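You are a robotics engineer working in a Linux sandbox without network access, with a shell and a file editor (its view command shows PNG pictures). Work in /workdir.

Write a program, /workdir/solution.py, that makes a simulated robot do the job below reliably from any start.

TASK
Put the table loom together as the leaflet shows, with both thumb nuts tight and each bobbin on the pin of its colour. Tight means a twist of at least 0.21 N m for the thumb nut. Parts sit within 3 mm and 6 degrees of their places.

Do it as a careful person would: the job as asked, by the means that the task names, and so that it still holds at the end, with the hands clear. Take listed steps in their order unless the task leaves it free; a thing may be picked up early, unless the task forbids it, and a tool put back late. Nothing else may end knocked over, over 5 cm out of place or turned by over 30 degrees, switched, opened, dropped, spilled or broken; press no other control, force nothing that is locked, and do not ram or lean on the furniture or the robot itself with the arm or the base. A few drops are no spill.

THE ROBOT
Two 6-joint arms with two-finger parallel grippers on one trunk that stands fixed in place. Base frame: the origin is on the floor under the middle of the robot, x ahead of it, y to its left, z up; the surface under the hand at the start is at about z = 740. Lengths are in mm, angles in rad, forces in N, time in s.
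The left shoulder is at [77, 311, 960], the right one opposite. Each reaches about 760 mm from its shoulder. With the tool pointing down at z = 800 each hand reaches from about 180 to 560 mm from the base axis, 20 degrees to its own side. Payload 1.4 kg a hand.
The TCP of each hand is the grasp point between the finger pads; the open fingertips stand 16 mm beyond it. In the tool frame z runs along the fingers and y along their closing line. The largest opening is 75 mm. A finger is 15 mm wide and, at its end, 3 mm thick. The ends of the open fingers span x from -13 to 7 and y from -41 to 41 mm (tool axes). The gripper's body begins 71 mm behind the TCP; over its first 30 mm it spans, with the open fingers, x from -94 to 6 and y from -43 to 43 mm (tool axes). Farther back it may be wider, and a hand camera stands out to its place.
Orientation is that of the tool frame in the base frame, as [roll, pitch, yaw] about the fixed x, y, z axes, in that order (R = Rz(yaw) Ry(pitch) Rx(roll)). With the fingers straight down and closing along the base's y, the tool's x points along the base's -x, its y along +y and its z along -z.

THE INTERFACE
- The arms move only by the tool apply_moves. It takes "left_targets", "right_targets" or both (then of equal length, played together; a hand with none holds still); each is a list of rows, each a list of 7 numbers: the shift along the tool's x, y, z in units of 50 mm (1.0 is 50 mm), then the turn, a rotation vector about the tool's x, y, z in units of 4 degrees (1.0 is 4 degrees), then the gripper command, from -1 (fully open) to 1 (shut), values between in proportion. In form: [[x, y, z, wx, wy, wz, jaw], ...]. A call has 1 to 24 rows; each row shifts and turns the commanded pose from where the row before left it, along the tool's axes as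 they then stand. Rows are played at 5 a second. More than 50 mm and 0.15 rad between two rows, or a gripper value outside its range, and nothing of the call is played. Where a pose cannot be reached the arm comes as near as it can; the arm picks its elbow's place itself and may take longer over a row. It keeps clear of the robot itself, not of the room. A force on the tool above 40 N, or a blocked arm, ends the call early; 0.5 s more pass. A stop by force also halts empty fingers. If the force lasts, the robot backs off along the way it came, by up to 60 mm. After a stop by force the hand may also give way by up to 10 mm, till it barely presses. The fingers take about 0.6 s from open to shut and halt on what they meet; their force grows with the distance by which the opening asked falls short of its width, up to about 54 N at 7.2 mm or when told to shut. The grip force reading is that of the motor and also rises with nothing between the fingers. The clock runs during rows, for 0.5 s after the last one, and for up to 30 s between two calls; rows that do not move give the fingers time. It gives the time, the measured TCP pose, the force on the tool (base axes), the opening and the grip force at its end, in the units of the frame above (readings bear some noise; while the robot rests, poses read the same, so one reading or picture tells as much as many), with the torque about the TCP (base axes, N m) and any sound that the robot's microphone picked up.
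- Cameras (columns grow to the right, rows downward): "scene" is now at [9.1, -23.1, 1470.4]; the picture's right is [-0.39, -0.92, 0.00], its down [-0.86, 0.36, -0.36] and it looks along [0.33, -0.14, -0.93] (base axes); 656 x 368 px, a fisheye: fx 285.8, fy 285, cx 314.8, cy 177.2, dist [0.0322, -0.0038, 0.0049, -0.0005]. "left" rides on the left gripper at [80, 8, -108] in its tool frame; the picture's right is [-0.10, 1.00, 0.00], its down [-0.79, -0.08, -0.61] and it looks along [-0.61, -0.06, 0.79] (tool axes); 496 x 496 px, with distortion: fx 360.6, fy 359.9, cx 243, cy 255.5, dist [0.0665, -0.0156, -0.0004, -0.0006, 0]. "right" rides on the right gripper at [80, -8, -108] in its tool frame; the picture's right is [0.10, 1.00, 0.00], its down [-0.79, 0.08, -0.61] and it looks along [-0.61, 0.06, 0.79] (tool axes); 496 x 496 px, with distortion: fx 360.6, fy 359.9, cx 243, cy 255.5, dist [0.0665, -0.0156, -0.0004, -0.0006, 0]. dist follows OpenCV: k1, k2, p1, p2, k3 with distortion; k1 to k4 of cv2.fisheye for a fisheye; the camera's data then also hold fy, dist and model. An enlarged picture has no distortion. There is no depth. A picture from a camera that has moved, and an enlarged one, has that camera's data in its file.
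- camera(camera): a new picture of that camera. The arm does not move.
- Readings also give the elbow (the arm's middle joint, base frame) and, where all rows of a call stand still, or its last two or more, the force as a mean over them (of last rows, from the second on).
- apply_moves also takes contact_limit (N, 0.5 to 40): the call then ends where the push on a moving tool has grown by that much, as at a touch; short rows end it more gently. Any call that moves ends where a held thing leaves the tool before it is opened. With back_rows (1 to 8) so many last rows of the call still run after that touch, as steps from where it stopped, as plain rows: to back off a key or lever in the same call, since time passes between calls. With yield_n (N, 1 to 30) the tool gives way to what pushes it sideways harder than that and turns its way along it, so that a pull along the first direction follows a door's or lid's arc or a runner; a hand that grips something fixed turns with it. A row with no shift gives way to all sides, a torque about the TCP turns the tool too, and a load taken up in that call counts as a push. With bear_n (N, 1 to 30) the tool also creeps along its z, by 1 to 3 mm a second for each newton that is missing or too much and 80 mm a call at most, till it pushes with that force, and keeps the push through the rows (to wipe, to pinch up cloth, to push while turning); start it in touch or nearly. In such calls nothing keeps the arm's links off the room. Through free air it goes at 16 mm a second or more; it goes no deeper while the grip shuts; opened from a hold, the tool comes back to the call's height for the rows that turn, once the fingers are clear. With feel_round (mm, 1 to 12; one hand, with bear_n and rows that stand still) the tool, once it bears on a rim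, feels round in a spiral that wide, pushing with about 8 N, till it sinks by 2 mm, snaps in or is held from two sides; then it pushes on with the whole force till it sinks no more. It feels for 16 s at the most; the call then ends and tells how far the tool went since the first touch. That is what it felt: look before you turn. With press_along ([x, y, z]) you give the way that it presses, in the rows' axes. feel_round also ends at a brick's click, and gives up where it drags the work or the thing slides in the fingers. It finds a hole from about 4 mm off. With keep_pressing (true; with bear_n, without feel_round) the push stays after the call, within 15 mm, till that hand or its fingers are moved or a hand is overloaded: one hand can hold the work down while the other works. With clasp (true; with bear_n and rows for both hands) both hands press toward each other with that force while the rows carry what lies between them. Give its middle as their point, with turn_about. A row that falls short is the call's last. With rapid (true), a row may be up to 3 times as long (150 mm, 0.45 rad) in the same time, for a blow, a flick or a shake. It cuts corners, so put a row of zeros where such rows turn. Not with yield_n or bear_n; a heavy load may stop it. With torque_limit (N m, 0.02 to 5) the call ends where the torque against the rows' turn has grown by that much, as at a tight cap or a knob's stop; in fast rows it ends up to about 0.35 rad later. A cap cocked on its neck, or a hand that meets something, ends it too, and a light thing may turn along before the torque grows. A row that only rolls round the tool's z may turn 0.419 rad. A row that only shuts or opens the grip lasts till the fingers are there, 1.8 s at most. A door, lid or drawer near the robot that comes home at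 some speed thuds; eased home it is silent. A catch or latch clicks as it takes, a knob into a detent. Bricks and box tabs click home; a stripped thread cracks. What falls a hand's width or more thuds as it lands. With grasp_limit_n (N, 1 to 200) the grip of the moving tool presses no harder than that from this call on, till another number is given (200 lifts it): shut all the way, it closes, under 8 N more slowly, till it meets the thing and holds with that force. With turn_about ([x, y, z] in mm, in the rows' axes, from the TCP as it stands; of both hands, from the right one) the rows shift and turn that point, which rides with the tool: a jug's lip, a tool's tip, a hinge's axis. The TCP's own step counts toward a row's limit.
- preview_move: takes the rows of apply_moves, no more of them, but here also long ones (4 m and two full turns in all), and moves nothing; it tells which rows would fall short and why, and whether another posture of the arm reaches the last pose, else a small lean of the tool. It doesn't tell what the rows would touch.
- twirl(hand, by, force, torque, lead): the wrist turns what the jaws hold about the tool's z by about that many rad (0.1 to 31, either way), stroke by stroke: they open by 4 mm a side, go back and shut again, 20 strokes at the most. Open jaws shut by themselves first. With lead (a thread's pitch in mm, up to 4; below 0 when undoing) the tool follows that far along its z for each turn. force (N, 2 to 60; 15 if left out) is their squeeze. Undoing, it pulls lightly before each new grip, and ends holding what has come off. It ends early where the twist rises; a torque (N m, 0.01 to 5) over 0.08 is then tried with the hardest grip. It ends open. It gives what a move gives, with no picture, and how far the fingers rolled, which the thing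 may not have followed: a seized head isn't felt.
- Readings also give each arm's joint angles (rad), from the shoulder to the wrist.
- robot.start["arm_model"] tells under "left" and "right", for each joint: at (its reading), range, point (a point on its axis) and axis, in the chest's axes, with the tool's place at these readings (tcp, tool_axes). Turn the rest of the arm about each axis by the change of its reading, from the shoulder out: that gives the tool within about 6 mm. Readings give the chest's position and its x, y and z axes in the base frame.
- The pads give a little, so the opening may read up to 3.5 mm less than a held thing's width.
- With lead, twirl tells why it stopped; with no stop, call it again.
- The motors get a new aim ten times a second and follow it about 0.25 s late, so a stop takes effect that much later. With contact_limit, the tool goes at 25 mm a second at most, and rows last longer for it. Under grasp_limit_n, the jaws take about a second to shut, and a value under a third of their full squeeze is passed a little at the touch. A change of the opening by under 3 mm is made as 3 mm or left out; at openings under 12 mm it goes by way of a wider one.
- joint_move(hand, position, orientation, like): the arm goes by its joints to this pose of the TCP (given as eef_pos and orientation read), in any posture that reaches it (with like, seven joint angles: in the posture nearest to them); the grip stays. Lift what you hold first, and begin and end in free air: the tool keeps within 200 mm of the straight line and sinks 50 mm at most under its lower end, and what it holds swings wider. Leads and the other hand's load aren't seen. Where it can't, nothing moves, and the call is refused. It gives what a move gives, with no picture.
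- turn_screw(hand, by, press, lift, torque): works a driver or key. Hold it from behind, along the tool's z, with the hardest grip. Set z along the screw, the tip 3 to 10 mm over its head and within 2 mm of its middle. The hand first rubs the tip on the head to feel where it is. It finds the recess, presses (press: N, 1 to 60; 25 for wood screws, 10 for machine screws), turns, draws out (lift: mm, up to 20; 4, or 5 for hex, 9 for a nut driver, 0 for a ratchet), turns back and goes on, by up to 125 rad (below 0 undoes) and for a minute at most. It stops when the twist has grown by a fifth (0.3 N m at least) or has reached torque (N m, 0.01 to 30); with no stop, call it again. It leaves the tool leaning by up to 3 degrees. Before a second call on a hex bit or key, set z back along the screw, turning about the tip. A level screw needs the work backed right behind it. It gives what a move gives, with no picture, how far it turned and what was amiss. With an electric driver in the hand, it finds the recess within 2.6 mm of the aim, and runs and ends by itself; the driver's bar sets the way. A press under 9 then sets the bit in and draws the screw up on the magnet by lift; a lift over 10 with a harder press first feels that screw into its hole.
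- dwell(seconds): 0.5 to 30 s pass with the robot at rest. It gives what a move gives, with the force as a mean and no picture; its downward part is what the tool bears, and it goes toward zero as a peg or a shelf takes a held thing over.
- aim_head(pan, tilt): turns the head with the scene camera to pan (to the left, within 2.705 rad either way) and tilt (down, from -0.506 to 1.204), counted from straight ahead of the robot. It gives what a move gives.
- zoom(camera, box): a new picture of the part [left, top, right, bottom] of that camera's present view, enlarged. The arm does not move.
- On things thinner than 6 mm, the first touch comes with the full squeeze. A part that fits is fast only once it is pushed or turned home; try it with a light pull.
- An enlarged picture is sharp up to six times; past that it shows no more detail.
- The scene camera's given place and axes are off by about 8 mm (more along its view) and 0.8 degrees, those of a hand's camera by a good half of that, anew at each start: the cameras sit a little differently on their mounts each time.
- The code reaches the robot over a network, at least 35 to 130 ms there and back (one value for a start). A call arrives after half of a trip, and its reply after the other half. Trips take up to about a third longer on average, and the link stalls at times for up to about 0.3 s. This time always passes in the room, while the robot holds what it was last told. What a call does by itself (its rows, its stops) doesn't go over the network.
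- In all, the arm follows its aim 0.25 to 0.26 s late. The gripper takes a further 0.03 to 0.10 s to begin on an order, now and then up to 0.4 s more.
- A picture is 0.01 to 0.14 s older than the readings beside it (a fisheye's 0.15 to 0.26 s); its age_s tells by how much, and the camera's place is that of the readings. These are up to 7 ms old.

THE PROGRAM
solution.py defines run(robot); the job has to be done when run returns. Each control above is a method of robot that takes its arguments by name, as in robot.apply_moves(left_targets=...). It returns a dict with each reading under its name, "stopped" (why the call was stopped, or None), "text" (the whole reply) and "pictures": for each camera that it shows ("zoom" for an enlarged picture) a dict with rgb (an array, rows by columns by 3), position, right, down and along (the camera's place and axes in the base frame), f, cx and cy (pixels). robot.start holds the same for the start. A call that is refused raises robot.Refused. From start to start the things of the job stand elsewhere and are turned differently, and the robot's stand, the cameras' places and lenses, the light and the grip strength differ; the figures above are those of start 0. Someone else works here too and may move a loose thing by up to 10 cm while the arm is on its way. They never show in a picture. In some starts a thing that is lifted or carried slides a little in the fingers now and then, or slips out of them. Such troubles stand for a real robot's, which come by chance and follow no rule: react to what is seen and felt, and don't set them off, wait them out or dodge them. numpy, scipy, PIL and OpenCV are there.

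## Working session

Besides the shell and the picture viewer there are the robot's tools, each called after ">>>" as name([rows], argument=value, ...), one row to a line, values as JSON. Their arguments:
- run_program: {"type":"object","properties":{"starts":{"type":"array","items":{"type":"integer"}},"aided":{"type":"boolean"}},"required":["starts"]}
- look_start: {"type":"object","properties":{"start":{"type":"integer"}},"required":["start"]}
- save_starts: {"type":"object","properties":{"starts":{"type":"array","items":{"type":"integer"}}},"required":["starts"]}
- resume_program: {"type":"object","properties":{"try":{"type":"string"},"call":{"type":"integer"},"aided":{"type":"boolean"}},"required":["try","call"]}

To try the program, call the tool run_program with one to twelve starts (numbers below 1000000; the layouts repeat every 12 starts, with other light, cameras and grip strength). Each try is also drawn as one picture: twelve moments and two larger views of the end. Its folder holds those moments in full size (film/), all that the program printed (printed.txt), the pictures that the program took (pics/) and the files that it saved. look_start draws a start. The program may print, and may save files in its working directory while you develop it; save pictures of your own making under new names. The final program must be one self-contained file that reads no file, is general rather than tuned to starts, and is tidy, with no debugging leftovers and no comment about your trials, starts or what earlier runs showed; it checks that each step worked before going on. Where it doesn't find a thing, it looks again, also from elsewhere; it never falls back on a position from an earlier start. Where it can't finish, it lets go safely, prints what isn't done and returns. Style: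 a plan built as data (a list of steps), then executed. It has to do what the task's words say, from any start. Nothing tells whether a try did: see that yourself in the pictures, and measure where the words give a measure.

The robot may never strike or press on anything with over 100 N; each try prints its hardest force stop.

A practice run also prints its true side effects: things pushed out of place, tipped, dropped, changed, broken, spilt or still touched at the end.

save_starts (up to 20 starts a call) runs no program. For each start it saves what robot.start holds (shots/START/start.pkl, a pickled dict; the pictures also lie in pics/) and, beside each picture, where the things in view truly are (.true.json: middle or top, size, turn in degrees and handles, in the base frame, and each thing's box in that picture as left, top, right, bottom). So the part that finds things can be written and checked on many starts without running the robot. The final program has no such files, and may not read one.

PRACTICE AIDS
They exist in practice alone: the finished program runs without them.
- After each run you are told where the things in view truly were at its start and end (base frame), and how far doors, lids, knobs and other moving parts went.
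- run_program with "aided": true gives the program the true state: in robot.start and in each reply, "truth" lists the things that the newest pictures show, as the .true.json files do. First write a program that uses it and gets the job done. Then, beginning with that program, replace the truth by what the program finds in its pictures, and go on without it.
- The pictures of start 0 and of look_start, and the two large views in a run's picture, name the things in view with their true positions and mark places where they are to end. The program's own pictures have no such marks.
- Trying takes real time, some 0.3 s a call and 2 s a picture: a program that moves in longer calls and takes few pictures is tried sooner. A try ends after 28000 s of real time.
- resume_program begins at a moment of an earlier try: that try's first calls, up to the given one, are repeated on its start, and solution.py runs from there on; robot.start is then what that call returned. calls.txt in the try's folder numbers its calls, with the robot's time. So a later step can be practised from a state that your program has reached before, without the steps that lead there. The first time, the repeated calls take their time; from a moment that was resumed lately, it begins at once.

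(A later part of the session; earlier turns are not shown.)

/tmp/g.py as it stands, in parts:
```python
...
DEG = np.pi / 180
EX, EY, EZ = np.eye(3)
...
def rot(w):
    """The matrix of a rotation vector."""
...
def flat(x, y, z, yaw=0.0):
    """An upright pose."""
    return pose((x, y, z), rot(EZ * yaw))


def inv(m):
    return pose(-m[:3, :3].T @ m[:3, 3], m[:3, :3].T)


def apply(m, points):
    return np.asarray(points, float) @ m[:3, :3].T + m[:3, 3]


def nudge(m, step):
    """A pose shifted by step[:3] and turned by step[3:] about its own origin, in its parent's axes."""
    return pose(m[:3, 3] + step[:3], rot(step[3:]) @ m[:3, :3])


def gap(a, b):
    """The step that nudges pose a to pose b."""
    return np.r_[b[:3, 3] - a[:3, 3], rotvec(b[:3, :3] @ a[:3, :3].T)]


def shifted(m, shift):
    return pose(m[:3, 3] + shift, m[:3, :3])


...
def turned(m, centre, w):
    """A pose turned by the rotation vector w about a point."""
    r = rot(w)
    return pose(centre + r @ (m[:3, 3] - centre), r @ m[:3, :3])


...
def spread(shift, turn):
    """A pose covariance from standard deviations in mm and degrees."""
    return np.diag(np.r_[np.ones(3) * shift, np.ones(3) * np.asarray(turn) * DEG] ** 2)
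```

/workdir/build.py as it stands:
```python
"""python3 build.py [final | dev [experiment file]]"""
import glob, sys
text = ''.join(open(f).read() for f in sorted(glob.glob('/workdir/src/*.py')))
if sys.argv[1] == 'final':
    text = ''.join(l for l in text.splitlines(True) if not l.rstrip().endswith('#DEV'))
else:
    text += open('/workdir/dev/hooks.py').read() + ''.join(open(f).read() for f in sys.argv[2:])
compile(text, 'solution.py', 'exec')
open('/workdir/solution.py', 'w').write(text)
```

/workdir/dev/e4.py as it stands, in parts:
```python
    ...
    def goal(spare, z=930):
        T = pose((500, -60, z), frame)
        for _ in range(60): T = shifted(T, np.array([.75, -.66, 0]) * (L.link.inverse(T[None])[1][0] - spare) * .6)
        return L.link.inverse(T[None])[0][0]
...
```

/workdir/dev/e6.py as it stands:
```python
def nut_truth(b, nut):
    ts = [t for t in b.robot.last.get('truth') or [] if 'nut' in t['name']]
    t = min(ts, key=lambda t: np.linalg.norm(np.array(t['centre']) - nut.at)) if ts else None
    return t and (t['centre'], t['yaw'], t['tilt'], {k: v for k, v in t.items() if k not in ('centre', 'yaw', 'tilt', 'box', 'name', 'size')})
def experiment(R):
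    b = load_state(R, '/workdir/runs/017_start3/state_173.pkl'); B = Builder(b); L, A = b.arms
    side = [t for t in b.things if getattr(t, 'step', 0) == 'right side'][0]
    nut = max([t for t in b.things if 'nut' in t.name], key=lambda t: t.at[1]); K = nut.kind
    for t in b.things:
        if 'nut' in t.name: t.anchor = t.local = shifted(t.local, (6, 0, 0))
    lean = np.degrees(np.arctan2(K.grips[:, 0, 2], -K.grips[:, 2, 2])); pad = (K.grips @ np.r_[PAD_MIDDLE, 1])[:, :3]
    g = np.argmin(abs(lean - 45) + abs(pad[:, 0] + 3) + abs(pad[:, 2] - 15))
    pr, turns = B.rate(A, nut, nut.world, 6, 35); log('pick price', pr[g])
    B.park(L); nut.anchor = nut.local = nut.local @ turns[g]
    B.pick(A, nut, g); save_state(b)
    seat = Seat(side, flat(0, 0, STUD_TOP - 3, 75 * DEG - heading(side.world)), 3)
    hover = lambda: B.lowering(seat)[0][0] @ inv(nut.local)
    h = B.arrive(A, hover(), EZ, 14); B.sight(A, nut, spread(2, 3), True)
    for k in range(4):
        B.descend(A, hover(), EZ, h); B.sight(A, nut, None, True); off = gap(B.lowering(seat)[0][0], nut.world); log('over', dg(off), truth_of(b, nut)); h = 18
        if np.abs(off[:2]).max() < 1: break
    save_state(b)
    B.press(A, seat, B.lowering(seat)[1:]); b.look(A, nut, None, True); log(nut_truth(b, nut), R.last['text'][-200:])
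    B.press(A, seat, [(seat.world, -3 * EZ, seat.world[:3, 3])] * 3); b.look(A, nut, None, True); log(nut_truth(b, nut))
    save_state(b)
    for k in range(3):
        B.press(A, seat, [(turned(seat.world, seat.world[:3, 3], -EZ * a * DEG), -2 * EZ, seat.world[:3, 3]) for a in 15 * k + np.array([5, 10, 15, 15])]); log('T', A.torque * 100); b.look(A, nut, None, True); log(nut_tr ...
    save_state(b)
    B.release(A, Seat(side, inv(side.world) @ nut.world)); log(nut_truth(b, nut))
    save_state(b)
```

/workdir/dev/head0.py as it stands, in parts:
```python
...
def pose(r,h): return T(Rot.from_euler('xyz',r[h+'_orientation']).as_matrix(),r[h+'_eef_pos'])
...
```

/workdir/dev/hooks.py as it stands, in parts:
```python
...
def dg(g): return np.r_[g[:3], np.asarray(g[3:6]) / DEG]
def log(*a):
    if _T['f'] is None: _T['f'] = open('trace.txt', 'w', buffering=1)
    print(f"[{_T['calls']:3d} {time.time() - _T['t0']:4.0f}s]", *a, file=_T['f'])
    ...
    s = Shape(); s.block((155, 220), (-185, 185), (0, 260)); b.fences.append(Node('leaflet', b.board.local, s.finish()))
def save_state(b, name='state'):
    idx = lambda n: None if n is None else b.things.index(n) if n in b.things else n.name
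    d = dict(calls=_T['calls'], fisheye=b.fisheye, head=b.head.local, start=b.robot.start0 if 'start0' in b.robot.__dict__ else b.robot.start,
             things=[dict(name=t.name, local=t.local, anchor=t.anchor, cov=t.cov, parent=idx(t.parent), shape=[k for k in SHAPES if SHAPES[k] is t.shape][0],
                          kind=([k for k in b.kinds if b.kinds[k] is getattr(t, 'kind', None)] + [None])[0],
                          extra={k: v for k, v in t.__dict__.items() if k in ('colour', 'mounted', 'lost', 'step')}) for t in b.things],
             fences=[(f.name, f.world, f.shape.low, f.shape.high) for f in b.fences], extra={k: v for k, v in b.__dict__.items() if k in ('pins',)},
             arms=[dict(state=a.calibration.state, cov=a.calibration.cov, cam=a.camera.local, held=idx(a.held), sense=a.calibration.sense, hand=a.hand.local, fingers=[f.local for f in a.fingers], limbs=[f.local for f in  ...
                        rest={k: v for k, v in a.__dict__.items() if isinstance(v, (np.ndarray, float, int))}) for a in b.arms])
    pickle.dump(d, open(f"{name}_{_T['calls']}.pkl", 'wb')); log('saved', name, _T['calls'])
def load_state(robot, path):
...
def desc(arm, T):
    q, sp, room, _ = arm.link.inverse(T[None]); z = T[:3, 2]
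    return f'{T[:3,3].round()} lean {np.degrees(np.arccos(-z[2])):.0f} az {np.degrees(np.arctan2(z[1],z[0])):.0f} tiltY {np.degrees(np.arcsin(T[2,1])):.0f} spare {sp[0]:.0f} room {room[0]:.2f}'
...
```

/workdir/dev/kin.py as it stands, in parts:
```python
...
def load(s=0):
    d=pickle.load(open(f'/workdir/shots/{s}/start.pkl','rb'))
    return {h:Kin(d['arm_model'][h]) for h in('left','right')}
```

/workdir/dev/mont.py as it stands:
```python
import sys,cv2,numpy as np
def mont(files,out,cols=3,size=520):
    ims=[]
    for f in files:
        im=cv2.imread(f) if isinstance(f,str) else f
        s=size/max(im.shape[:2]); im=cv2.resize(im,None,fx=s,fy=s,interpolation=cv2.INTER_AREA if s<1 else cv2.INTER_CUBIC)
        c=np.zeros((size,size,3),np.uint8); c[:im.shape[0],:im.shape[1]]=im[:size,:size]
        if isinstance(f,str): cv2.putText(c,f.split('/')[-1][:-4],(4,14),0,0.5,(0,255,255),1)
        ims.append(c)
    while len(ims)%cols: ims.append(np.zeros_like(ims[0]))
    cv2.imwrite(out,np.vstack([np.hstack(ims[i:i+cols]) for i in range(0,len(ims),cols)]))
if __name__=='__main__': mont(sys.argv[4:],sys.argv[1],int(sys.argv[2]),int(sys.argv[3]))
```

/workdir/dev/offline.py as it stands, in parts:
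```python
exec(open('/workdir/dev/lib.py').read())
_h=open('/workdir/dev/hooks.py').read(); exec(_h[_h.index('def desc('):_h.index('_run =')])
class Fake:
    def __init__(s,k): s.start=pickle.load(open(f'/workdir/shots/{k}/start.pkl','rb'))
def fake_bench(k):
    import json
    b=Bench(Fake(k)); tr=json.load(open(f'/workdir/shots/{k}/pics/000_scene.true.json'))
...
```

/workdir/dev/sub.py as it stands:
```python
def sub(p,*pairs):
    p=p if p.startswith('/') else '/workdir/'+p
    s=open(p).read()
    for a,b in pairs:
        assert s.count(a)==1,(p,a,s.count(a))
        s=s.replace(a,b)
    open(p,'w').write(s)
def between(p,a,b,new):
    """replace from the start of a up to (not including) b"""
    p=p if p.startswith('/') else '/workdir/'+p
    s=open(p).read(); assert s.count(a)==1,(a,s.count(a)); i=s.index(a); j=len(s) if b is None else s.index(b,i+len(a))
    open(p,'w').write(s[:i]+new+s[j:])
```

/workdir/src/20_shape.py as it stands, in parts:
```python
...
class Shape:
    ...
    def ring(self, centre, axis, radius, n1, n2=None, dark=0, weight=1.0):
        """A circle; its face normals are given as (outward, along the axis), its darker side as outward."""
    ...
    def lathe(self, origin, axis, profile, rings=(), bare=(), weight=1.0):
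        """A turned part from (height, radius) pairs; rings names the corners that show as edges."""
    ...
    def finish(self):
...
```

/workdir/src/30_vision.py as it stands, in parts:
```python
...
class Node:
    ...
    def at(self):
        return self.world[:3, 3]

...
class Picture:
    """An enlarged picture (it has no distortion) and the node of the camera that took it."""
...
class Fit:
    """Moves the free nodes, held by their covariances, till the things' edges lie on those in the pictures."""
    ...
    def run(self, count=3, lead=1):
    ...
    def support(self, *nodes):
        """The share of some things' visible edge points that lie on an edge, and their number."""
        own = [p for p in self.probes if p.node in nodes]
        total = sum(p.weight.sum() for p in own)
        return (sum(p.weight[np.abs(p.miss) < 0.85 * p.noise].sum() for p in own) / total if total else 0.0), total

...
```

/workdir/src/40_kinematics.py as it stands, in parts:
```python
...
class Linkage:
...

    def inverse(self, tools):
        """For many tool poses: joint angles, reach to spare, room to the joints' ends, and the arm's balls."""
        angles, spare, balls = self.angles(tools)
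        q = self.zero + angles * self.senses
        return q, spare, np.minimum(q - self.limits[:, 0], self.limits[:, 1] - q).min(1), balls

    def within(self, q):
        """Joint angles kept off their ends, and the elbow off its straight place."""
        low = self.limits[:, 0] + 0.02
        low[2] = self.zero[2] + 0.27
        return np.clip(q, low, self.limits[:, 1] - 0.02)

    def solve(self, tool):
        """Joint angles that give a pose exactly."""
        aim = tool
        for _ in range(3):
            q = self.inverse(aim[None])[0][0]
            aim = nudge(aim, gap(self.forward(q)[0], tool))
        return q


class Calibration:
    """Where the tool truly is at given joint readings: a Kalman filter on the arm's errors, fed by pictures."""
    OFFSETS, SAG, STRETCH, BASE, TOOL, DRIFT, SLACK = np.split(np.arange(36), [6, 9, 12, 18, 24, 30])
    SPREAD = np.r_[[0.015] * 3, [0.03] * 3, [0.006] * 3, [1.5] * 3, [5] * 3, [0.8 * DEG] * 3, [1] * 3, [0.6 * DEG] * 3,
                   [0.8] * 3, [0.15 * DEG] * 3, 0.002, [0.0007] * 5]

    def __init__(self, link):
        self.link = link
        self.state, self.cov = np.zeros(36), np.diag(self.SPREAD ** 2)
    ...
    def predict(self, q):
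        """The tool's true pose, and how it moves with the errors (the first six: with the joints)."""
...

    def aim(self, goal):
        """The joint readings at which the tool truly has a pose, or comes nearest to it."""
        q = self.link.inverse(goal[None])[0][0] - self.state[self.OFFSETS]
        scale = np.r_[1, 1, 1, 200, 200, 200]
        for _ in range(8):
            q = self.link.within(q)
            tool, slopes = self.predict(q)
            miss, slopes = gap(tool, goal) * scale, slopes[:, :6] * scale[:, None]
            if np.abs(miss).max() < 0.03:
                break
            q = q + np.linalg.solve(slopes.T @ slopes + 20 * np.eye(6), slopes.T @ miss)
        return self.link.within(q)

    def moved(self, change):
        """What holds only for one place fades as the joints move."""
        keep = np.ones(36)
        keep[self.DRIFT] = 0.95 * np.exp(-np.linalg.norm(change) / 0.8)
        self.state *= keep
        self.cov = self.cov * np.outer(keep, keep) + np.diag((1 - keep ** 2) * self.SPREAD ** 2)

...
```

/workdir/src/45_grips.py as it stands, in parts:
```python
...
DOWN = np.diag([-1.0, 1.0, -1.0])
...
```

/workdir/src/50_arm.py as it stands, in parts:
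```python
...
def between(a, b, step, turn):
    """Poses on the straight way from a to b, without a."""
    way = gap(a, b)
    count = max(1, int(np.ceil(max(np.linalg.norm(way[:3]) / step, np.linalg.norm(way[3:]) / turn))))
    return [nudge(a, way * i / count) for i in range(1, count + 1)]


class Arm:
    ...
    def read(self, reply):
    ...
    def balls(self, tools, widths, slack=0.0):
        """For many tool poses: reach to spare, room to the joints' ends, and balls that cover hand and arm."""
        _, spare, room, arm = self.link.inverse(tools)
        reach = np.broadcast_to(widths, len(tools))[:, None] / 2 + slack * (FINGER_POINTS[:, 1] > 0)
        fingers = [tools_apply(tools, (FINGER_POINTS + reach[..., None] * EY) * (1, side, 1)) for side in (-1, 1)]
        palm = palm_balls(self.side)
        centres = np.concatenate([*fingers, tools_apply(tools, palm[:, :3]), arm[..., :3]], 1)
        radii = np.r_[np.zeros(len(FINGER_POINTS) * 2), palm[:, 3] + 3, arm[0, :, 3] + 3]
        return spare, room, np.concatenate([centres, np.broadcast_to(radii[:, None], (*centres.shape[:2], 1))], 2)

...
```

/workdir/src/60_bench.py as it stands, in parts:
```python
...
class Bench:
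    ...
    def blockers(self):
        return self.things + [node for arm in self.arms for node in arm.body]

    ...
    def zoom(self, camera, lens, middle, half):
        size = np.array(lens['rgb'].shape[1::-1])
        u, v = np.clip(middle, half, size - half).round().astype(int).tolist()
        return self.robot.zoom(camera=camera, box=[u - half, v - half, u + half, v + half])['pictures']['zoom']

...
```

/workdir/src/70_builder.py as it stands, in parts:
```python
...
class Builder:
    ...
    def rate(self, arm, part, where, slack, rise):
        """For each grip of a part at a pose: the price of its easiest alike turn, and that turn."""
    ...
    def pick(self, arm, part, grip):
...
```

```bash
cd /workdir; python3 - <<'E'
exec(open('dev/sub.py').read())
sub('dev/e6.py',("""    B.pick(A, nut, g); save_state(b)
""","""    try: B.pick(A, nut, g)
    except Setback:
        c = nut_truth(b, nut)[0]; log('moved', c); nut.anchor = nut.local = flat(c[0], c[1], 743.6)
        pr, turns = B.rate(A, nut, nut.world, 6, 35); log('pick price', pr[g]); nut.anchor = nut.local = nut.local @ turns[g]; B.pick(A, nut, g)
    save_state(b)
"""))
E
python3 build.py dev dev/e6.py
```

```text
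(no output)
```

>>> resume_program(try="017_start3", call=173, aided=true)

```text
start 3: the program ran to its end; ended at 296 s after 18 calls; force stops 0; side effects: loom nut0 is still touched; picture: runs/019_start3/film.png
truly, at the start (base frame, mm): loom side middle [560.0, 395.0, 797.0], turned -90.0 degrees; top rail middle [560.0, 295.0, 750.0], turned -90.0 degrees; loom side middle [560.0, 345.0, 797.0], turned -90.0 degrees; top rail middle [560.0, 245.0, 750.0], turned -90.0 degrees; kilim roller middle [591.0, -235.0, 760.0], turned -90.0 degrees; warp roller middle [654.0, -235.0, 760.0], turned -90.0 degrees; slatted heddle middle [560.0, 195.0, 803.0], turned 0.0 degrees; weaving comb middle [490.0, -325.0, 790.0], turned 0.0 degrees; red bobbin middle [526.0, -267.0, 766.0], turned -90.0 degrees; blue bobbin middle [526.0, -143.0, 766.0], turned -90.0 degrees; yellow bobbin middle [541.0, -200.0, 766.0], turned 30.0 degrees; thumb nut middle [464.0, -175.0, 751.0], turned 90.0 degrees; thumb nut middle [464.0, -240.0, 751.0], turned 90.0 degrees; red frame tray middle [560.0, 295.0, 747.0], turned -90.0 degrees; orange napkin middle [619.0, -467.0, 758.0], its own corners [[628.0, -448.0, 741.0], [721.0, -492.0, 741.0], [531.0, -457.0, 780.0], [483.0, -453.0, 741.0]], 22% lying open; red yarn tray middle [560.0, -235.0, 747.0], turned -90.0 degrees
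truly, at the end (base frame, mm): loom side middle [609.0, 106.0, 801.0], turned -90.0 degrees; top rail middle [609.0, 106.0, 838.0], turned -90.0 degrees; loom side middle [610.0, -42.0, 801.0], turned -90.0 degrees; top rail middle [610.0, -39.0, 838.0], turned -90.0 degrees; kilim roller middle [549.0, 33.0, 818.0], turned -90.0 degrees; warp roller middle [669.0, 33.0, 818.0], turned -90.0 degrees; slatted heddle middle [610.0, 30.0, 807.0], turned -90.0 degrees; weaving comb middle [491.0, -325.0, 790.0], turned 0.0 degrees; red bobbin middle [527.0, -268.0, 766.0], turned -90.0 degrees; blue bobbin middle [527.0, -144.0, 766.0], turned -90.0 degrees; yellow bobbin middle [543.0, -201.0, 766.0], turned 29.0 degrees; thumb nut middle [557.0, -59.0, 847.0], turned -173.0 degrees; thumb nut middle [470.0, -240.0, 751.0], turned 90.0 degrees; loom board middle [585.0, 30.0, 766.0], turned -90.0 degrees; red yarn tray middle [562.0, -236.0, 747.0], turned -90.0 degrees; loom leaflet middle [830.0, -6.0, 873.0], turned -87.0 degrees
CRASH <run_path>.Setback: something is in the way
```

```bash
cd /workdir; cut -c1-200 runs/019_start3/trace.txt | head -24; cd runs/019_start3; python3 ../../dev/mont.py /tmp/m.png 3 520 $(ls ov/*.jpg | tail -4) $(ls film/* | tail -2)
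```

```text
[173    2s] pick price 1.190998012702781
[175   12s]   p001 look left hand [ 0.6  0.3  0.4  0.1 -0.1  0.1] rest [  0.8 652.1]
[177   21s]     lag [ 2.6 -0.1 -0.8  0.  -0.3  0. ] bias [-1.8  1.5  1.9  0.1 -0.2  0.2] trail [ 1.  1.  1. -1.  1.  1.]
[178   23s]   p002 look right hand [ 0.3  0.6 -1.4 -0.2  0.4  0. ] rest [  0.8 348.5] thumb nut [ 0.2 -0.3  0.   0.   0.   0. ] [ 0.3 62. ]
[179   25s]   p003 look right hand [ 0.   0.1  0.1 -0.   0.1 -0. ] rest [  0.8 347.8] thumb nut [ 0.5 -4.4  0.   0.   0.  -0. ] [ 0.3 61. ]
[179   25s] moved [495.0, -192.0, 751.0]
[179   27s] pick price 1.1850060490075407
[181   34s]     lag [-1.4 -1.4 -0.4 -0.1  0.5 -0.3] bias [ 0.7  1.4  1.   0.2 -0.5  0.2] trail [-1.  1.  1. -1.  1.  1.]
[182   36s]   p004 look right hand [-0.5  0.8 -0.6 -0.   0.1  0.1] rest [  0.9 371.2] thumb nut [-0.8  0.2 -0.  -0.  -0.  -0. ] [ 0.8 63. ]
[183   40s]     lag [ 1.8  2.6  0.6  0.2 -0.2  0.3] bias [-0.6  0.   0.6  0.  -0.  -0.2] trail [-0.9  1.   1.  -1.   1.   1. ]
[184   41s]   p005 look right hand [ 0.3  0.4  0.6 -0.   0.1  0. ] rest [  0.8 259.6] thumb nut [-0.   0.2 -0.  -0.  -0.  -0. ] [ 0.7 61. ]
[184   41s]   at grip, off [-1.4 -2.5  0.2 -0.2  0.2 -0.3]
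[185   43s]     lag [-0.9 -1.3 -1.4 -0.2  0.1 -0.1] bias [ 1.1  2.6  1.2  0.2 -0.2  0.2] trail [-1.  1.  1. -1.  1.  1.]
[186   45s]   p006 look right hand [-0.3 -0.1 -0.6 -0.   0.  -0. ] rest [  0.9 233.8] thumb nut [ 0.1  0.1  0.1 -0.  -0.  -0. ] [ 0.7 61. ]
[186   45s]   at grip, off [ 0.5  1.1  0.7  0.2 -0.1  0.1]
[187   48s]   width 27.3 of 28.4
[189   52s]   p007 look right hand [0.  0.3 0.3 0.  0.  0.1] rest [  0.9 382.5] thumb nut [-0.6 -0.  -0.4  0.  -0.4 -0. ] [ 0.8 45. ]
[189   52s] saved state 189
[191   72s]     lag [ -4.5  -4.2 -37.3  -3.6   1.    0.3] bias [ 0.2  1.3 -0.2  0.  -0.1  0.1] trail [ 1.   1.  -1.  -1.  -0.9  1. ]
[191   72s] Traceback (most recent call last):
  File "solution.py", line 1570, in run
    try: (globals().get('experiment') or _run)(R)
         ~~~~~~~~~~~~~~~~~~~~~~~~~~~~~~~~~~~~~^^^
  File "solution.py", line 1614, in experiment
```

View /tmp/m.png

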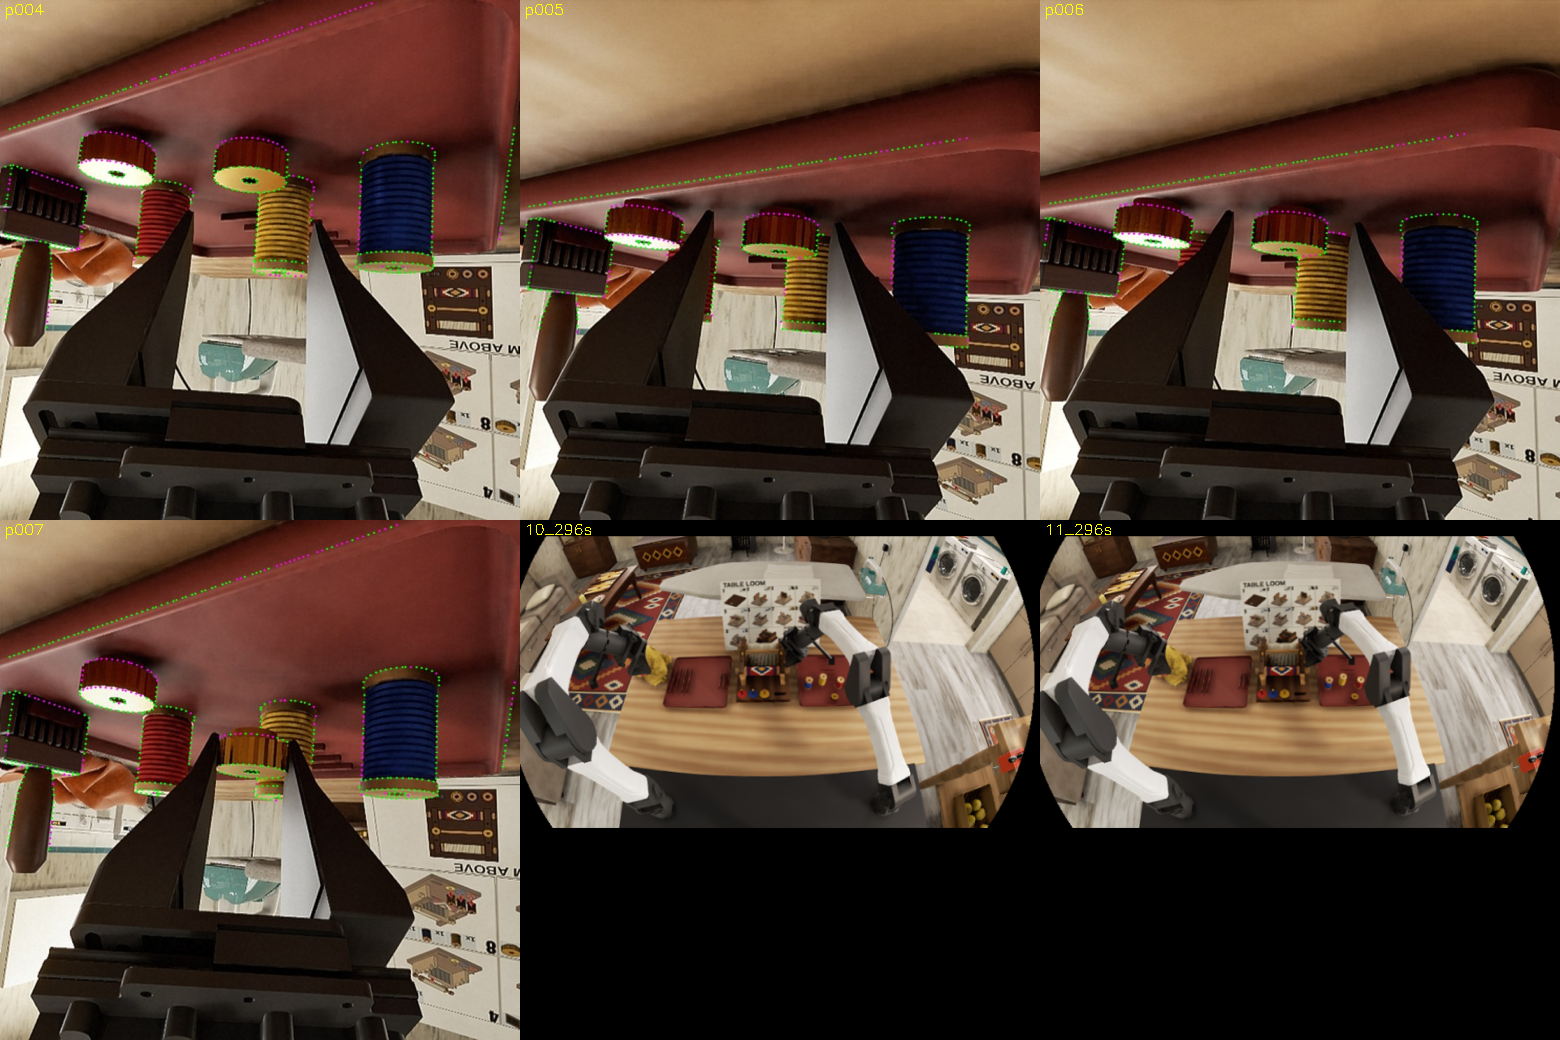

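```bash
cd /workdir; cat > /tmp/b.py <<'E'
exec(open('/workdir/dev/offline.py').read())
d=pickle.load(open('runs/019_start3/state_189.pkl','rb'))
b=fake_bench(3); A=b.arms[1]; A.calibration.state=d['arms'][1]['state']
for az in (75,65):
  for h in (0,20,40,60):
    T=pose((610,-45,870+h),rot(EZ*az*DEG)@rot(-EY*45*DEG)@DOWN)
    q=A.calibration.aim(T); print(az,h,A.link.inverse(T[None])[1:3],dg(gap(T,A.calibration.predict(q)[0])))
E
python3 /tmp/b.py; python3 - <<'E'
exec(open('/workdir/dev/sub.py').read())
between('src/40_kinematics.py','    def aim(self, goal):','    def moved(self','''    def inverse(self, tools):
        """Linkage.inverse for true poses."""
        x, centre = self.state, self.link.points[0]
        base = shifted(turned(np.eye(4), centre, x[self.BASE][3:]), x[self.BASE][:3])
        q, spare, _, balls = self.link.inverse(inv(base) @ tools @ inv(nudge(np.eye(4), x[self.TOOL])))
        q -= x[self.OFFSETS]
        balls[..., :3] = apply(base, balls[..., :3])
        return q, spare, np.minimum(q - self.link.limits[:, 0], self.link.limits[:, 1] - q).min(1), balls

    def aim(self, goal):
        """The joint readings at which the tool truly has a pose, or comes nearest to it."""
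        q = self.link.within(self.inverse(goal[None])[0][0])
        scale = np.r_[1, 1, 1, 60, 60, 60]
        for _ in range(8):
            tool, slopes = self.predict(q)
            miss, slopes = gap(tool, goal) * scale, slopes[:, :6] * scale[:, None]
            if np.abs(miss).max() < 0.02:
                break
            free = np.ones(6, bool)
            for _ in range(2):
                step = np.linalg.solve((slopes * free).T @ (slopes * free) + 5 * np.eye(6), (slopes * free).T @ miss)
                free &= np.abs(self.link.within(q + step) - q) > 0.5 * np.abs(step) - 1e-9
            q = self.link.within(q + step.clip(-0.2, 0.2))
        return q

''')
s=open('/workdir/src/50_arm.py').read().replace('self.link.inverse(','self.calibration.inverse('); open('/workdir/src/50_arm.py','w').write(s)
sub('src/40_kinematics.py',('''        """For many tool poses: joint angles, reach to spare, room to the joints' ends, and the arm's balls."""
        angles, spare, balls = self.angles(tools)
        q = self.zero + angles * self.senses
        return q, spare, np.minimum(q - self.limits[:, 0], self.limits[:, 1] - q).min(1), balls
''','''        angles, spare, balls = self.angles(tools)
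        return self.zero + angles * self.senses, spare, balls
'''),('''        """Linkage.inverse for true poses."""''','''        """For many true tool poses: joint readings, reach to spare, room to the joints' ends, and the arm's balls."""'''),
('q, spare, _, balls = self.link.inverse(','q, spare, balls = self.link.inverse('))
between('src/40_kinematics.py','    def solve(self, tool):','class Calibration','\n')
s=open('/workdir/src/40_kinematics.py').read().replace('\n\n\n\nclass','\n\n\nclass'); open('/workdir/src/40_kinematics.py','w').write(s)
sub('dev/hooks.py',('arm.link.inverse(T[None])','arm.calibration.inverse(T[None])'))
E
sed -i 's/A.link.inverse/A.calibration.inverse/' /tmp/b.py; python3 /tmp/b.py; grep -n "link.inverse\|link.solve" src/*
```

```text
75 0 (array([1.97]), array([0.38])) [-31.48  -9.97 -45.38  -2.61   8.24  -0.01]
75 20 (array([-3.2]), array([0.21])) [-59.19 -18.96 -83.61  -5.04  15.81  -0.06]
75 40 (array([-9.08]), array([0.21])) [-47.39 -14.37 -24.41  -2.7    8.6    0.11]
75 60 (array([-15.65]), array([0.21])) [-48.71 -14.23  13.55  -1.24   4.01   0.21]
65 0 (array([21.03]), array([0.78])) [-0. -0. -0.  0. -0. -0.]
65 20 (array([15.84]), array([0.7])) [-0.01 -0.   -0.    0.   -0.   -0.  ]
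65 40 (array([9.9]), array([0.6])) [-0. -0. -0.  0. -0. -0.]
65 60 (array([3.26]), array([0.43])) [-23.37  -7.83 -43.05  -2.42   7.23  -0.01]
75 0 (array([-4.67]), array([0.21])) [-0.36 -0.08 -0.09  0.59 -1.24 -0.72]
75 20 (array([-9.8]), array([0.21])) [-0.6  -0.14 -0.17  1.04 -2.1  -1.21]
75 40 (array([-15.64]), array([0.21])) [-0.87 -0.2  -0.28  1.58 -3.06 -1.76]
75 60 (array([-22.15]), array([0.21])) [-1.17 -0.26 -0.42  2.22 -4.12 -2.35]
65 0 (array([14.11]), array([0.68])) [-0.  0.  0.  0. -0.  0.]
65 20 (array([8.96]), array([0.59])) [-0.  0.  0.  0.  0.  0.]
65 40 (array([3.08]), array([0.43])) [-0. -0. -0.  0. -0. -0.]
65 60 (array([-3.51]), array([0.21])) [-0.3  -0.08 -0.11  0.57 -1.09 -0.51]
src/40_kinematics.py:162:        q, spare, balls = self.link.inverse(inv(base) @ tools @ inv(nudge(np.eye(4), x[self.TOOL])))
```

```bash
cd /workdir; sed -i 's/75 \* DEG - heading/65 * DEG - heading/; s/np.array(\[5, 10, 15, 15\])/np.array([4, 8, 12, 12])/; s/15 \* k +/12 * k +/' dev/e6.py; python3 build.py dev dev/e6.py
```

```text
(no output)
```

>>> resume_program(try="017_start3", call=173, aided=true)

```text
start 3: the program ran to its end; ended at 330 s after 55 calls; force stops 0; side effects: none; picture: runs/020_start3/film.png
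truly, at the start (base frame, mm): loom side middle [560.0, 395.0, 797.0], turned -90.0 degrees; top rail middle [560.0, 295.0, 750.0], turned -90.0 degrees; loom side middle [560.0, 345.0, 797.0], turned -90.0 degrees; top rail middle [560.0, 245.0, 750.0], turned -90.0 degrees; kilim roller middle [591.0, -235.0, 760.0], turned -90.0 degrees; warp roller middle [654.0, -235.0, 760.0], turned -90.0 degrees; slatted heddle middle [560.0, 195.0, 803.0], turned 0.0 degrees; weaving comb middle [490.0, -325.0, 790.0], turned 0.0 degrees; red bobbin middle [526.0, -267.0, 766.0], turned -90.0 degrees; blue bobbin middle [526.0, -143.0, 766.0], turned -90.0 degrees; yellow bobbin middle [541.0, -200.0, 766.0], turned 30.0 degrees; thumb nut middle [464.0, -175.0, 751.0], turned 90.0 degrees; thumb nut middle [464.0, -240.0, 751.0], turned 90.0 degrees; red frame tray middle [560.0, 295.0, 747.0], turned -90.0 degrees; orange napkin middle [619.0, -467.0, 758.0], its own corners [[628.0, -448.0, 741.0], [721.0, -492.0, 741.0], [531.0, -457.0, 780.0], [483.0, -453.0, 741.0]], 22% lying open; red yarn tray middle [560.0, -235.0, 747.0], turned -90.0 degrees
truly, at the end (base frame, mm): loom side middle [609.0, 105.0, 801.0], turned -90.0 degrees; top rail middle [609.0, 106.0, 838.0], turned -90.0 degrees; loom side middle [609.0, -45.0, 801.0], turned -90.0 degrees; top rail middle [609.0, -46.0, 838.0], turned -90.0 degrees; kilim roller middle [549.0, 31.0, 818.0], turned -90.0 degrees; warp roller middle [669.0, 31.0, 818.0], turned -90.0 degrees; slatted heddle middle [609.0, 30.0, 807.0], turned -90.0 degrees; weaving comb middle [491.0, -325.0, 790.0], turned 0.0 degrees; red bobbin middle [527.0, -268.0, 766.0], turned -90.0 degrees; blue bobbin middle [527.0,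 -144.0, 766.0], turned -90.0 degrees; yellow bobbin middle [543.0, -201.0, 766.0], turned 29.0 degrees; thumb nut middle [609.0, -45.0, 857.0], turned 155.0 degrees; thumb nut middle [470.0, -240.0, 751.0], turned 90.0 degrees; loom board middle [585.0, 30.0, 766.0], turned -90.0 degrees; loom leaflet middle [830.0, -6.0, 873.0], turned -87.0 degrees; red yarn tray middle [562.0, -236.0, 747.0], turned -90.0 degrees
```

```bash
cd /workdir; cut -c1-260 runs/020_start3/trace.txt | tail -n +18 | grep -v " lag"; cd runs/020_start3; python3 ../../dev/mont.py /tmp/m.png 3 520 $(ls ov/*.jpg | tail -12 | sed -n '1,2p;9,12p')
```

```text
[193   69s]   p008 look right hand [-0.  -0.1  0.  -0.   0.  -0. ] rest [   0.9 1738.8] thumb nut [-5.7 -1.1 -7.  -0.7 -0.6  0.7] [ 0.8 59. ]
[196   77s]   p009 look right hand [-0.4 -0.3 -0.7  0.   0.1 -0. ] rest [   0.9 1765.4] thumb nut [-0.4 -0.   0.2 -0.1  0.1  0.1] [ 0.7 61. ]
[196   77s] over [ 1.1  0.7 -0.1  0.5  0.1 -0. ] truth-est [-1.6 -0.1 -8.7]
[199   86s]   p010 look right hand [ 0.1 -0.4 -0.6 -0.1  0.  -0.1] rest [   0.9 1791.2] thumb nut [-0.7 -0.  -1.   0.   0.4 -0. ] [ 0.5 61. ]
[201   91s]   p011 look right hand [ 0.1 -0.1 -0.1 -0.   0.  -0. ] rest [   0.9 1795.6] thumb nut [ 8.3  2.7  3.7 -0.3 -4.2  0.5] [ 0.6 60. ]
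[201   91s] over [-2.2 -1.1 -8.7  4.4 -1.5 -0.3] truth-est [ 2.3  2.2 -0.1]
[204  100s]   p012 look right hand [-0.4 -1.6 -1.1  0.2  0.1  0. ] rest [   0.8 1880.2] thumb nut [-0.5 -0.  -0.2 -0.   0.9  0. ] [ 0.6 55. ]
[206  105s]   p013 look right hand [ 0.1 -0.2 -0.1  0.   0.   0. ] rest [   0.8 1873.3] thumb nut [-0.5 -1.2  0.5  0.7  2.3 -0.6] [ 0.8 45. ]
[206  105s] over [-1.7 -0.4 -8.7 -2.6  0.4  0.5] truth-est [ 0.8  4.3 -0.3]
[209  115s]   p014 look right hand [ 0.4 -0.1 -0.6  0.2 -0.   0.1] rest [   0.8 1879.8] thumb nut [ 0.  -0.  -0.   0.  -0.2 -0. ] [ 0.7 54. ]
[209  115s] over [-1.6 -2.2 -7.8 -0.8  0.7 -0.5] truth-est [0.6 5.2 1.2]
[209  115s] saved state 209
[210  119s]   pressed, off [-1.7 -2.3 -2.4 -0.6  0.5 -0.1] F [ 0.2 -0.2 -2.4]
[212  122s]   p015 look right hand [-0.2  0.7  0.6 -0.1 -0.1  0. ] rest [   0.9 1807.6] thumb nut [ 0. -0. -0.  0.  0. -0.] [ 0.7 53. ]
[212  122s] ([609.0, -44.0, 858.0], -170.0, 1, {'foot_top_z': [850.0, 865.0]}) 2.90 times; it has an f, cx and cy of its own
[213  127s]   pressed, off [-2.1 -2.1 -1.6 -0.6  0.5 -0.1] F [1.8 0.3 1.1]
[215  129s]   p016 look right hand [ 0.3  0.4  0.9  0.  -0.1  0. ] rest [   0.9 1818.6] thumb nut [-0.1 -0.   0.1  0.   0.1 -0. ] [ 0.7 54. ]
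[215  129s] ([609.0, -44.0, 858.0], -170.0, 1, {'foot_top_z': [850.0, 865.0]})
[215  129s] saved state 215
[216  134s]   pressed, off [ -3.   -0.4  -0.4   0.2   0.5 -11.4] F [2.8 0.5 0.7]
[216  134s] T [-1. 12.  4.]
[218  137s]   p017 look right hand [ 1.1 -1.1 -0.1 -0.2 -0.  -0.2] rest [   0.9 1840.4] thumb nut [-0.  -0.   0.1  0.  -0.1 -0. ] [ 0.7 55. ]
[218  137s] ([609.0, -45.0, 857.0], 179.0, 0, {'foot_top_z': [850.0, 865.0]})
[219  141s]   pressed, off [ -2.   -2.2  -0.3   0.2   0.4 -23.5] F [5.6 1.1 2.1]
[219  141s] T [-8. 23.  4.]
[221  144s]   p018 look right hand [-0.4  0.6 -0.6 -0.1 -0.   0. ] rest [   0.9 1770.7] thumb nut [-0.  -0.   0.   0.   0.1 -0. ] [ 0.7 56. ]
[221  144s] ([609.0, -45.0, 857.0], 167.0, 0, {'foot_top_z': [850.0, 865.0]})
[222  149s]   pressed, off [ -2.9  -1.1  -0.5   0.3   0.4 -34.9] F [ 2.  -0.2  0. ]
[222  149s] T [-3.  2.  2.]
[224  152s]   p019 look right hand [ 0.3 -0.1 -0.3 -0.1  0.   0. ] rest [   0.8 1714.6] thumb nut [-0.  -0.   0.1  0.   0.2 -0. ] [ 0.7 53. ]
[224  152s] ([609.0, -45.0, 857.0], 155.0, 0, {'foot_top_z': [850.0, 865.0]})
[224  152s] saved state 224
[228  161s]   p020 look right hand [ 0.   0.3  0.2 -0.1  0.   0. ] rest [   0.9 1606.3] thumb nut [ 1.6  0.6 -0.1 -0.8  0.1  0. ] [ 0.9 73. ]
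[228  161s]   released, off [ 1.6  0.6 -0.1 -0.8  0.1  0. ] truth-est [ 0.4  0.6 -0.7]
[228  161s] ([609.0, -45.0, 857.0], 155.0, 0, {'foot_top_z': [850.0, 865.0]})
[228  161s] saved state 228
[228  161s] end; robot time 134 cpu 28 clock None
```

View /tmp/m.png

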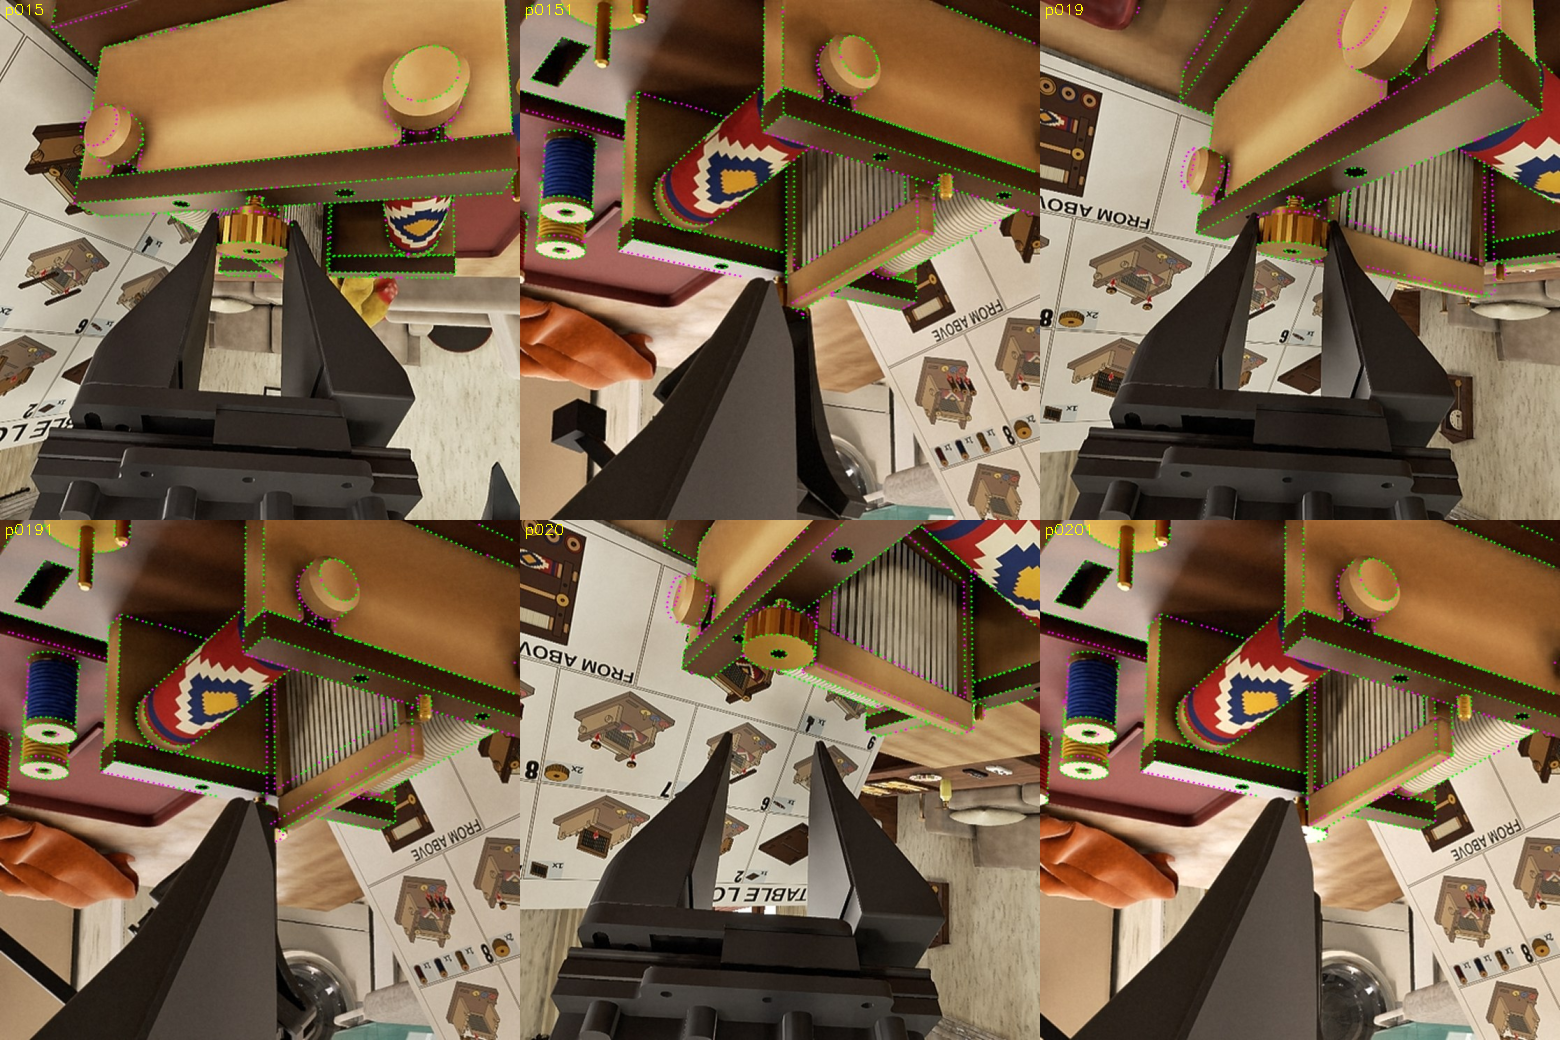

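```bash
cd /workdir/runs/020_start3; python3 - <<'E'
import cv2,numpy as np
ims=[]
for n in ('007','008','011','014'):
    im=cv2.imread(f'ov/p{n}.jpg'); ims.append(cv2.resize(im[230:450,250:470],None,fx=2,fy=2,interpolation=cv2.INTER_CUBIC))
cv2.imwrite('/tmp/m.png',np.hstack(ims))
E
ls pics | tail -30 | head -8
```

```text
240_zoom.json
240_zoom.png
242_zoom.json
242_zoom.png
243_zoom.json
243_zoom.png
245_zoom.json
245_zoom.png
```

View /tmp/m.png

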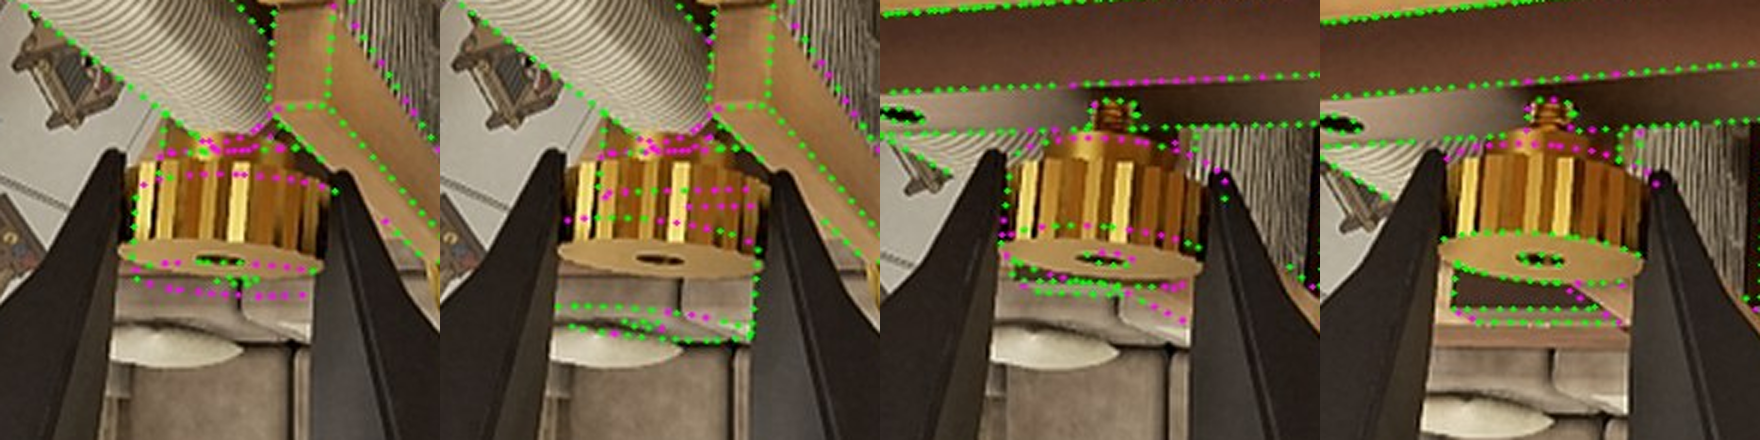

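```bash
cd /workdir; cat >> dev/offline.py <<'E'
import json
exec(_h[_h.index('def save_state('):_h.index('def desc(')]); _T={'calls':0}
class _R: pass
def state(path): return load_state(_R(), path)
def picdata(path):
    d=json.load(open(path.replace('.png','.json'))); d['rgb']=cv2.imread(path)[...,::-1].copy(); return d
def pics_of(run): return sorted(p for p in glob.glob(f'/workdir/runs/{run}/pics/*zoom.png'))
E
cat runs/020_start3/pics/245_zoom.json; ls runs/020_start3/pics/*.png | tail -14; cat > /tmp/b.py <<'E'
exec(open('/workdir/dev/offline.py').read())
P=pics_of('020_start3')
ims=[]
for p in (P[-2],P[-4],P[-10]):
    im=cv2.imread(p); ims.append(cv2.resize(im[90:270,170:310] if p!=P[-2] else im[40:220,180:320],None,fx=4,fy=4,interpolation=cv2.INTER_LANCZOS4))
cv2.imwrite('/tmp/m.png',np.hstack(ims))
res={}
for st,p in (('228',P[-2]),('224',P[-4]),('215',P[-10])):
  b=state(f'runs/020_start3/state_{st}.pkl'); A=b.arms[1]
  nut=max([t for t in b.things if 'nut' in t.name], key=lambda t:t.at[2]); pic=Picture(picdata(p),A.camera); l0=nut.local; nut.cov=spread(2,2)
  for ch in (4,5,5.5,6,6.5,7):
    for cr in (6,6.5,7,8):
        s=Shape(); s.lathe((0,0,0),EZ,[(0,cr),(ch,cr),(ch,14.2),(15,14.2)],rings=(0,2,3)); s.ring(EZ*15,EZ,3.0,(0,1),dark=-1); nut.shape=s.finish(); nut.local=l0
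        f=Fit([pic],[nut],[nut],b.blockers()).run(); res.setdefault((ch,cr),[]).append(round(f.merit/f.support(nut)[1],2))
for k,v in res.items(): print(k,v,round(sum(v),2))
E
python3 /tmp/b.py
```

```text
{"position": [561.4, -173.5, 895.8], "right": [-0.9387, 0.3402, -0.0556], "down": [0.0143, 0.1993, 0.9798], "along": [0.3444, 0.919, -0.192], "f": 369.9, "cx": 242.8, "cy": 254.7, "age_s": 0.091}runs/020_start3/pics/242_zoom.png
runs/020_start3/pics/243_zoom.png
runs/020_start3/pics/245_zoom.png
runs/020_start3/pics/246_zoom.png
runs/020_start3/pics/248_zoom.png
runs/020_start3/pics/249_zoom.png
runs/020_start3/pics/251_zoom.png
runs/020_start3/pics/252_zoom.png
runs/020_start3/pics/254_zoom.png
runs/020_start3/pics/255_zoom.png
runs/020_start3/pics/258_zoom.png
runs/020_start3/pics/259_zoom.png
runs/020_start3/pics/262_zoom.png
runs/020_start3/pics/263_zoom.png
(4, 6) [np.float64(0.52), np.float64(0.4), np.float64(0.46)] 1.38
(4, 6.5) [np.float64(0.54), np.float64(0.41), np.float64(0.44)] 1.39
(4, 7) [np.float64(0.51), np.float64(0.44), np.float64(0.44)] 1.39
(4, 8) [np.float64(0.46), np.float64(0.46), np.float64(0.5)] 1.42
(5, 6) [np.float64(0.55), np.float64(0.46), np.float64(0.51)] 1.52
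(5, 6.5) [np.float64(0.56), np.float64(0.49), np.float64(0.53)] 1.58
(5, 7) [np.float64(0.56), np.float64(0.48), np.float64(0.48)] 1.52
(5, 8) [np.float64(0.49), np.float64(0.51), np.float64(0.56)] 1.56
(5.5, 6) [np.float64(0.54), np.float64(0.51), np.float64(0.56)] 1.61
(5.5, 6.5) [np.float64(0.55), np.float64(0.51), np.float64(0.52)] 1.58
(5.5, 7) [np.float64(0.53), np.float64(0.56), np.float64(0.55)] 1.64
(5.5, 8) [np.float64(0.48), np.float64(0.55), np.float64(0.63)] 1.66
(6, 6) [np.float64(0.49), np.float64(0.4), np.float64(0.46)] 1.35
(6, 6.5) [np.float64(0.52), np.float64(0.42), np.float64(0.42)] 1.36
(6, 7) [np.float64(0.48), np.float64(0.45), np.float64(0.45)] 1.38
(6, 8) [np.float64(0.43), np.float64(0.45), np.float64(0.53)] 1.41
(6.5, 6) [np.float64(0.46), np.float64(0.42), np.float64(0.45)] 1.33
(6.5, 6.5) [np.float64(0.49), np.float64(0.43), np.float64(0.43)] 1.35
(6.5, 7) [np.float64(0.49), np.float64(0.47), np.float64(0.43)] 1.39
(6.5, 8) [np.float64(0.4), np.float64(0.47), np.float64(0.51)] 1.38
(7, 6) [np.float64(0.45), np.float64(0.42), np.float64(0.46)] 1.33
(7, 6.5) [np.float64(0.48), np.float64(0.43), np.float64(0.42)] 1.33
(7, 7) [np.float64(0.49), np.float64(0.46), np.float64(0.45)] 1.4
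(7, 8) [np.float64(0.41), np.float64(0.47), np.float64(0.51)] 1.39
```

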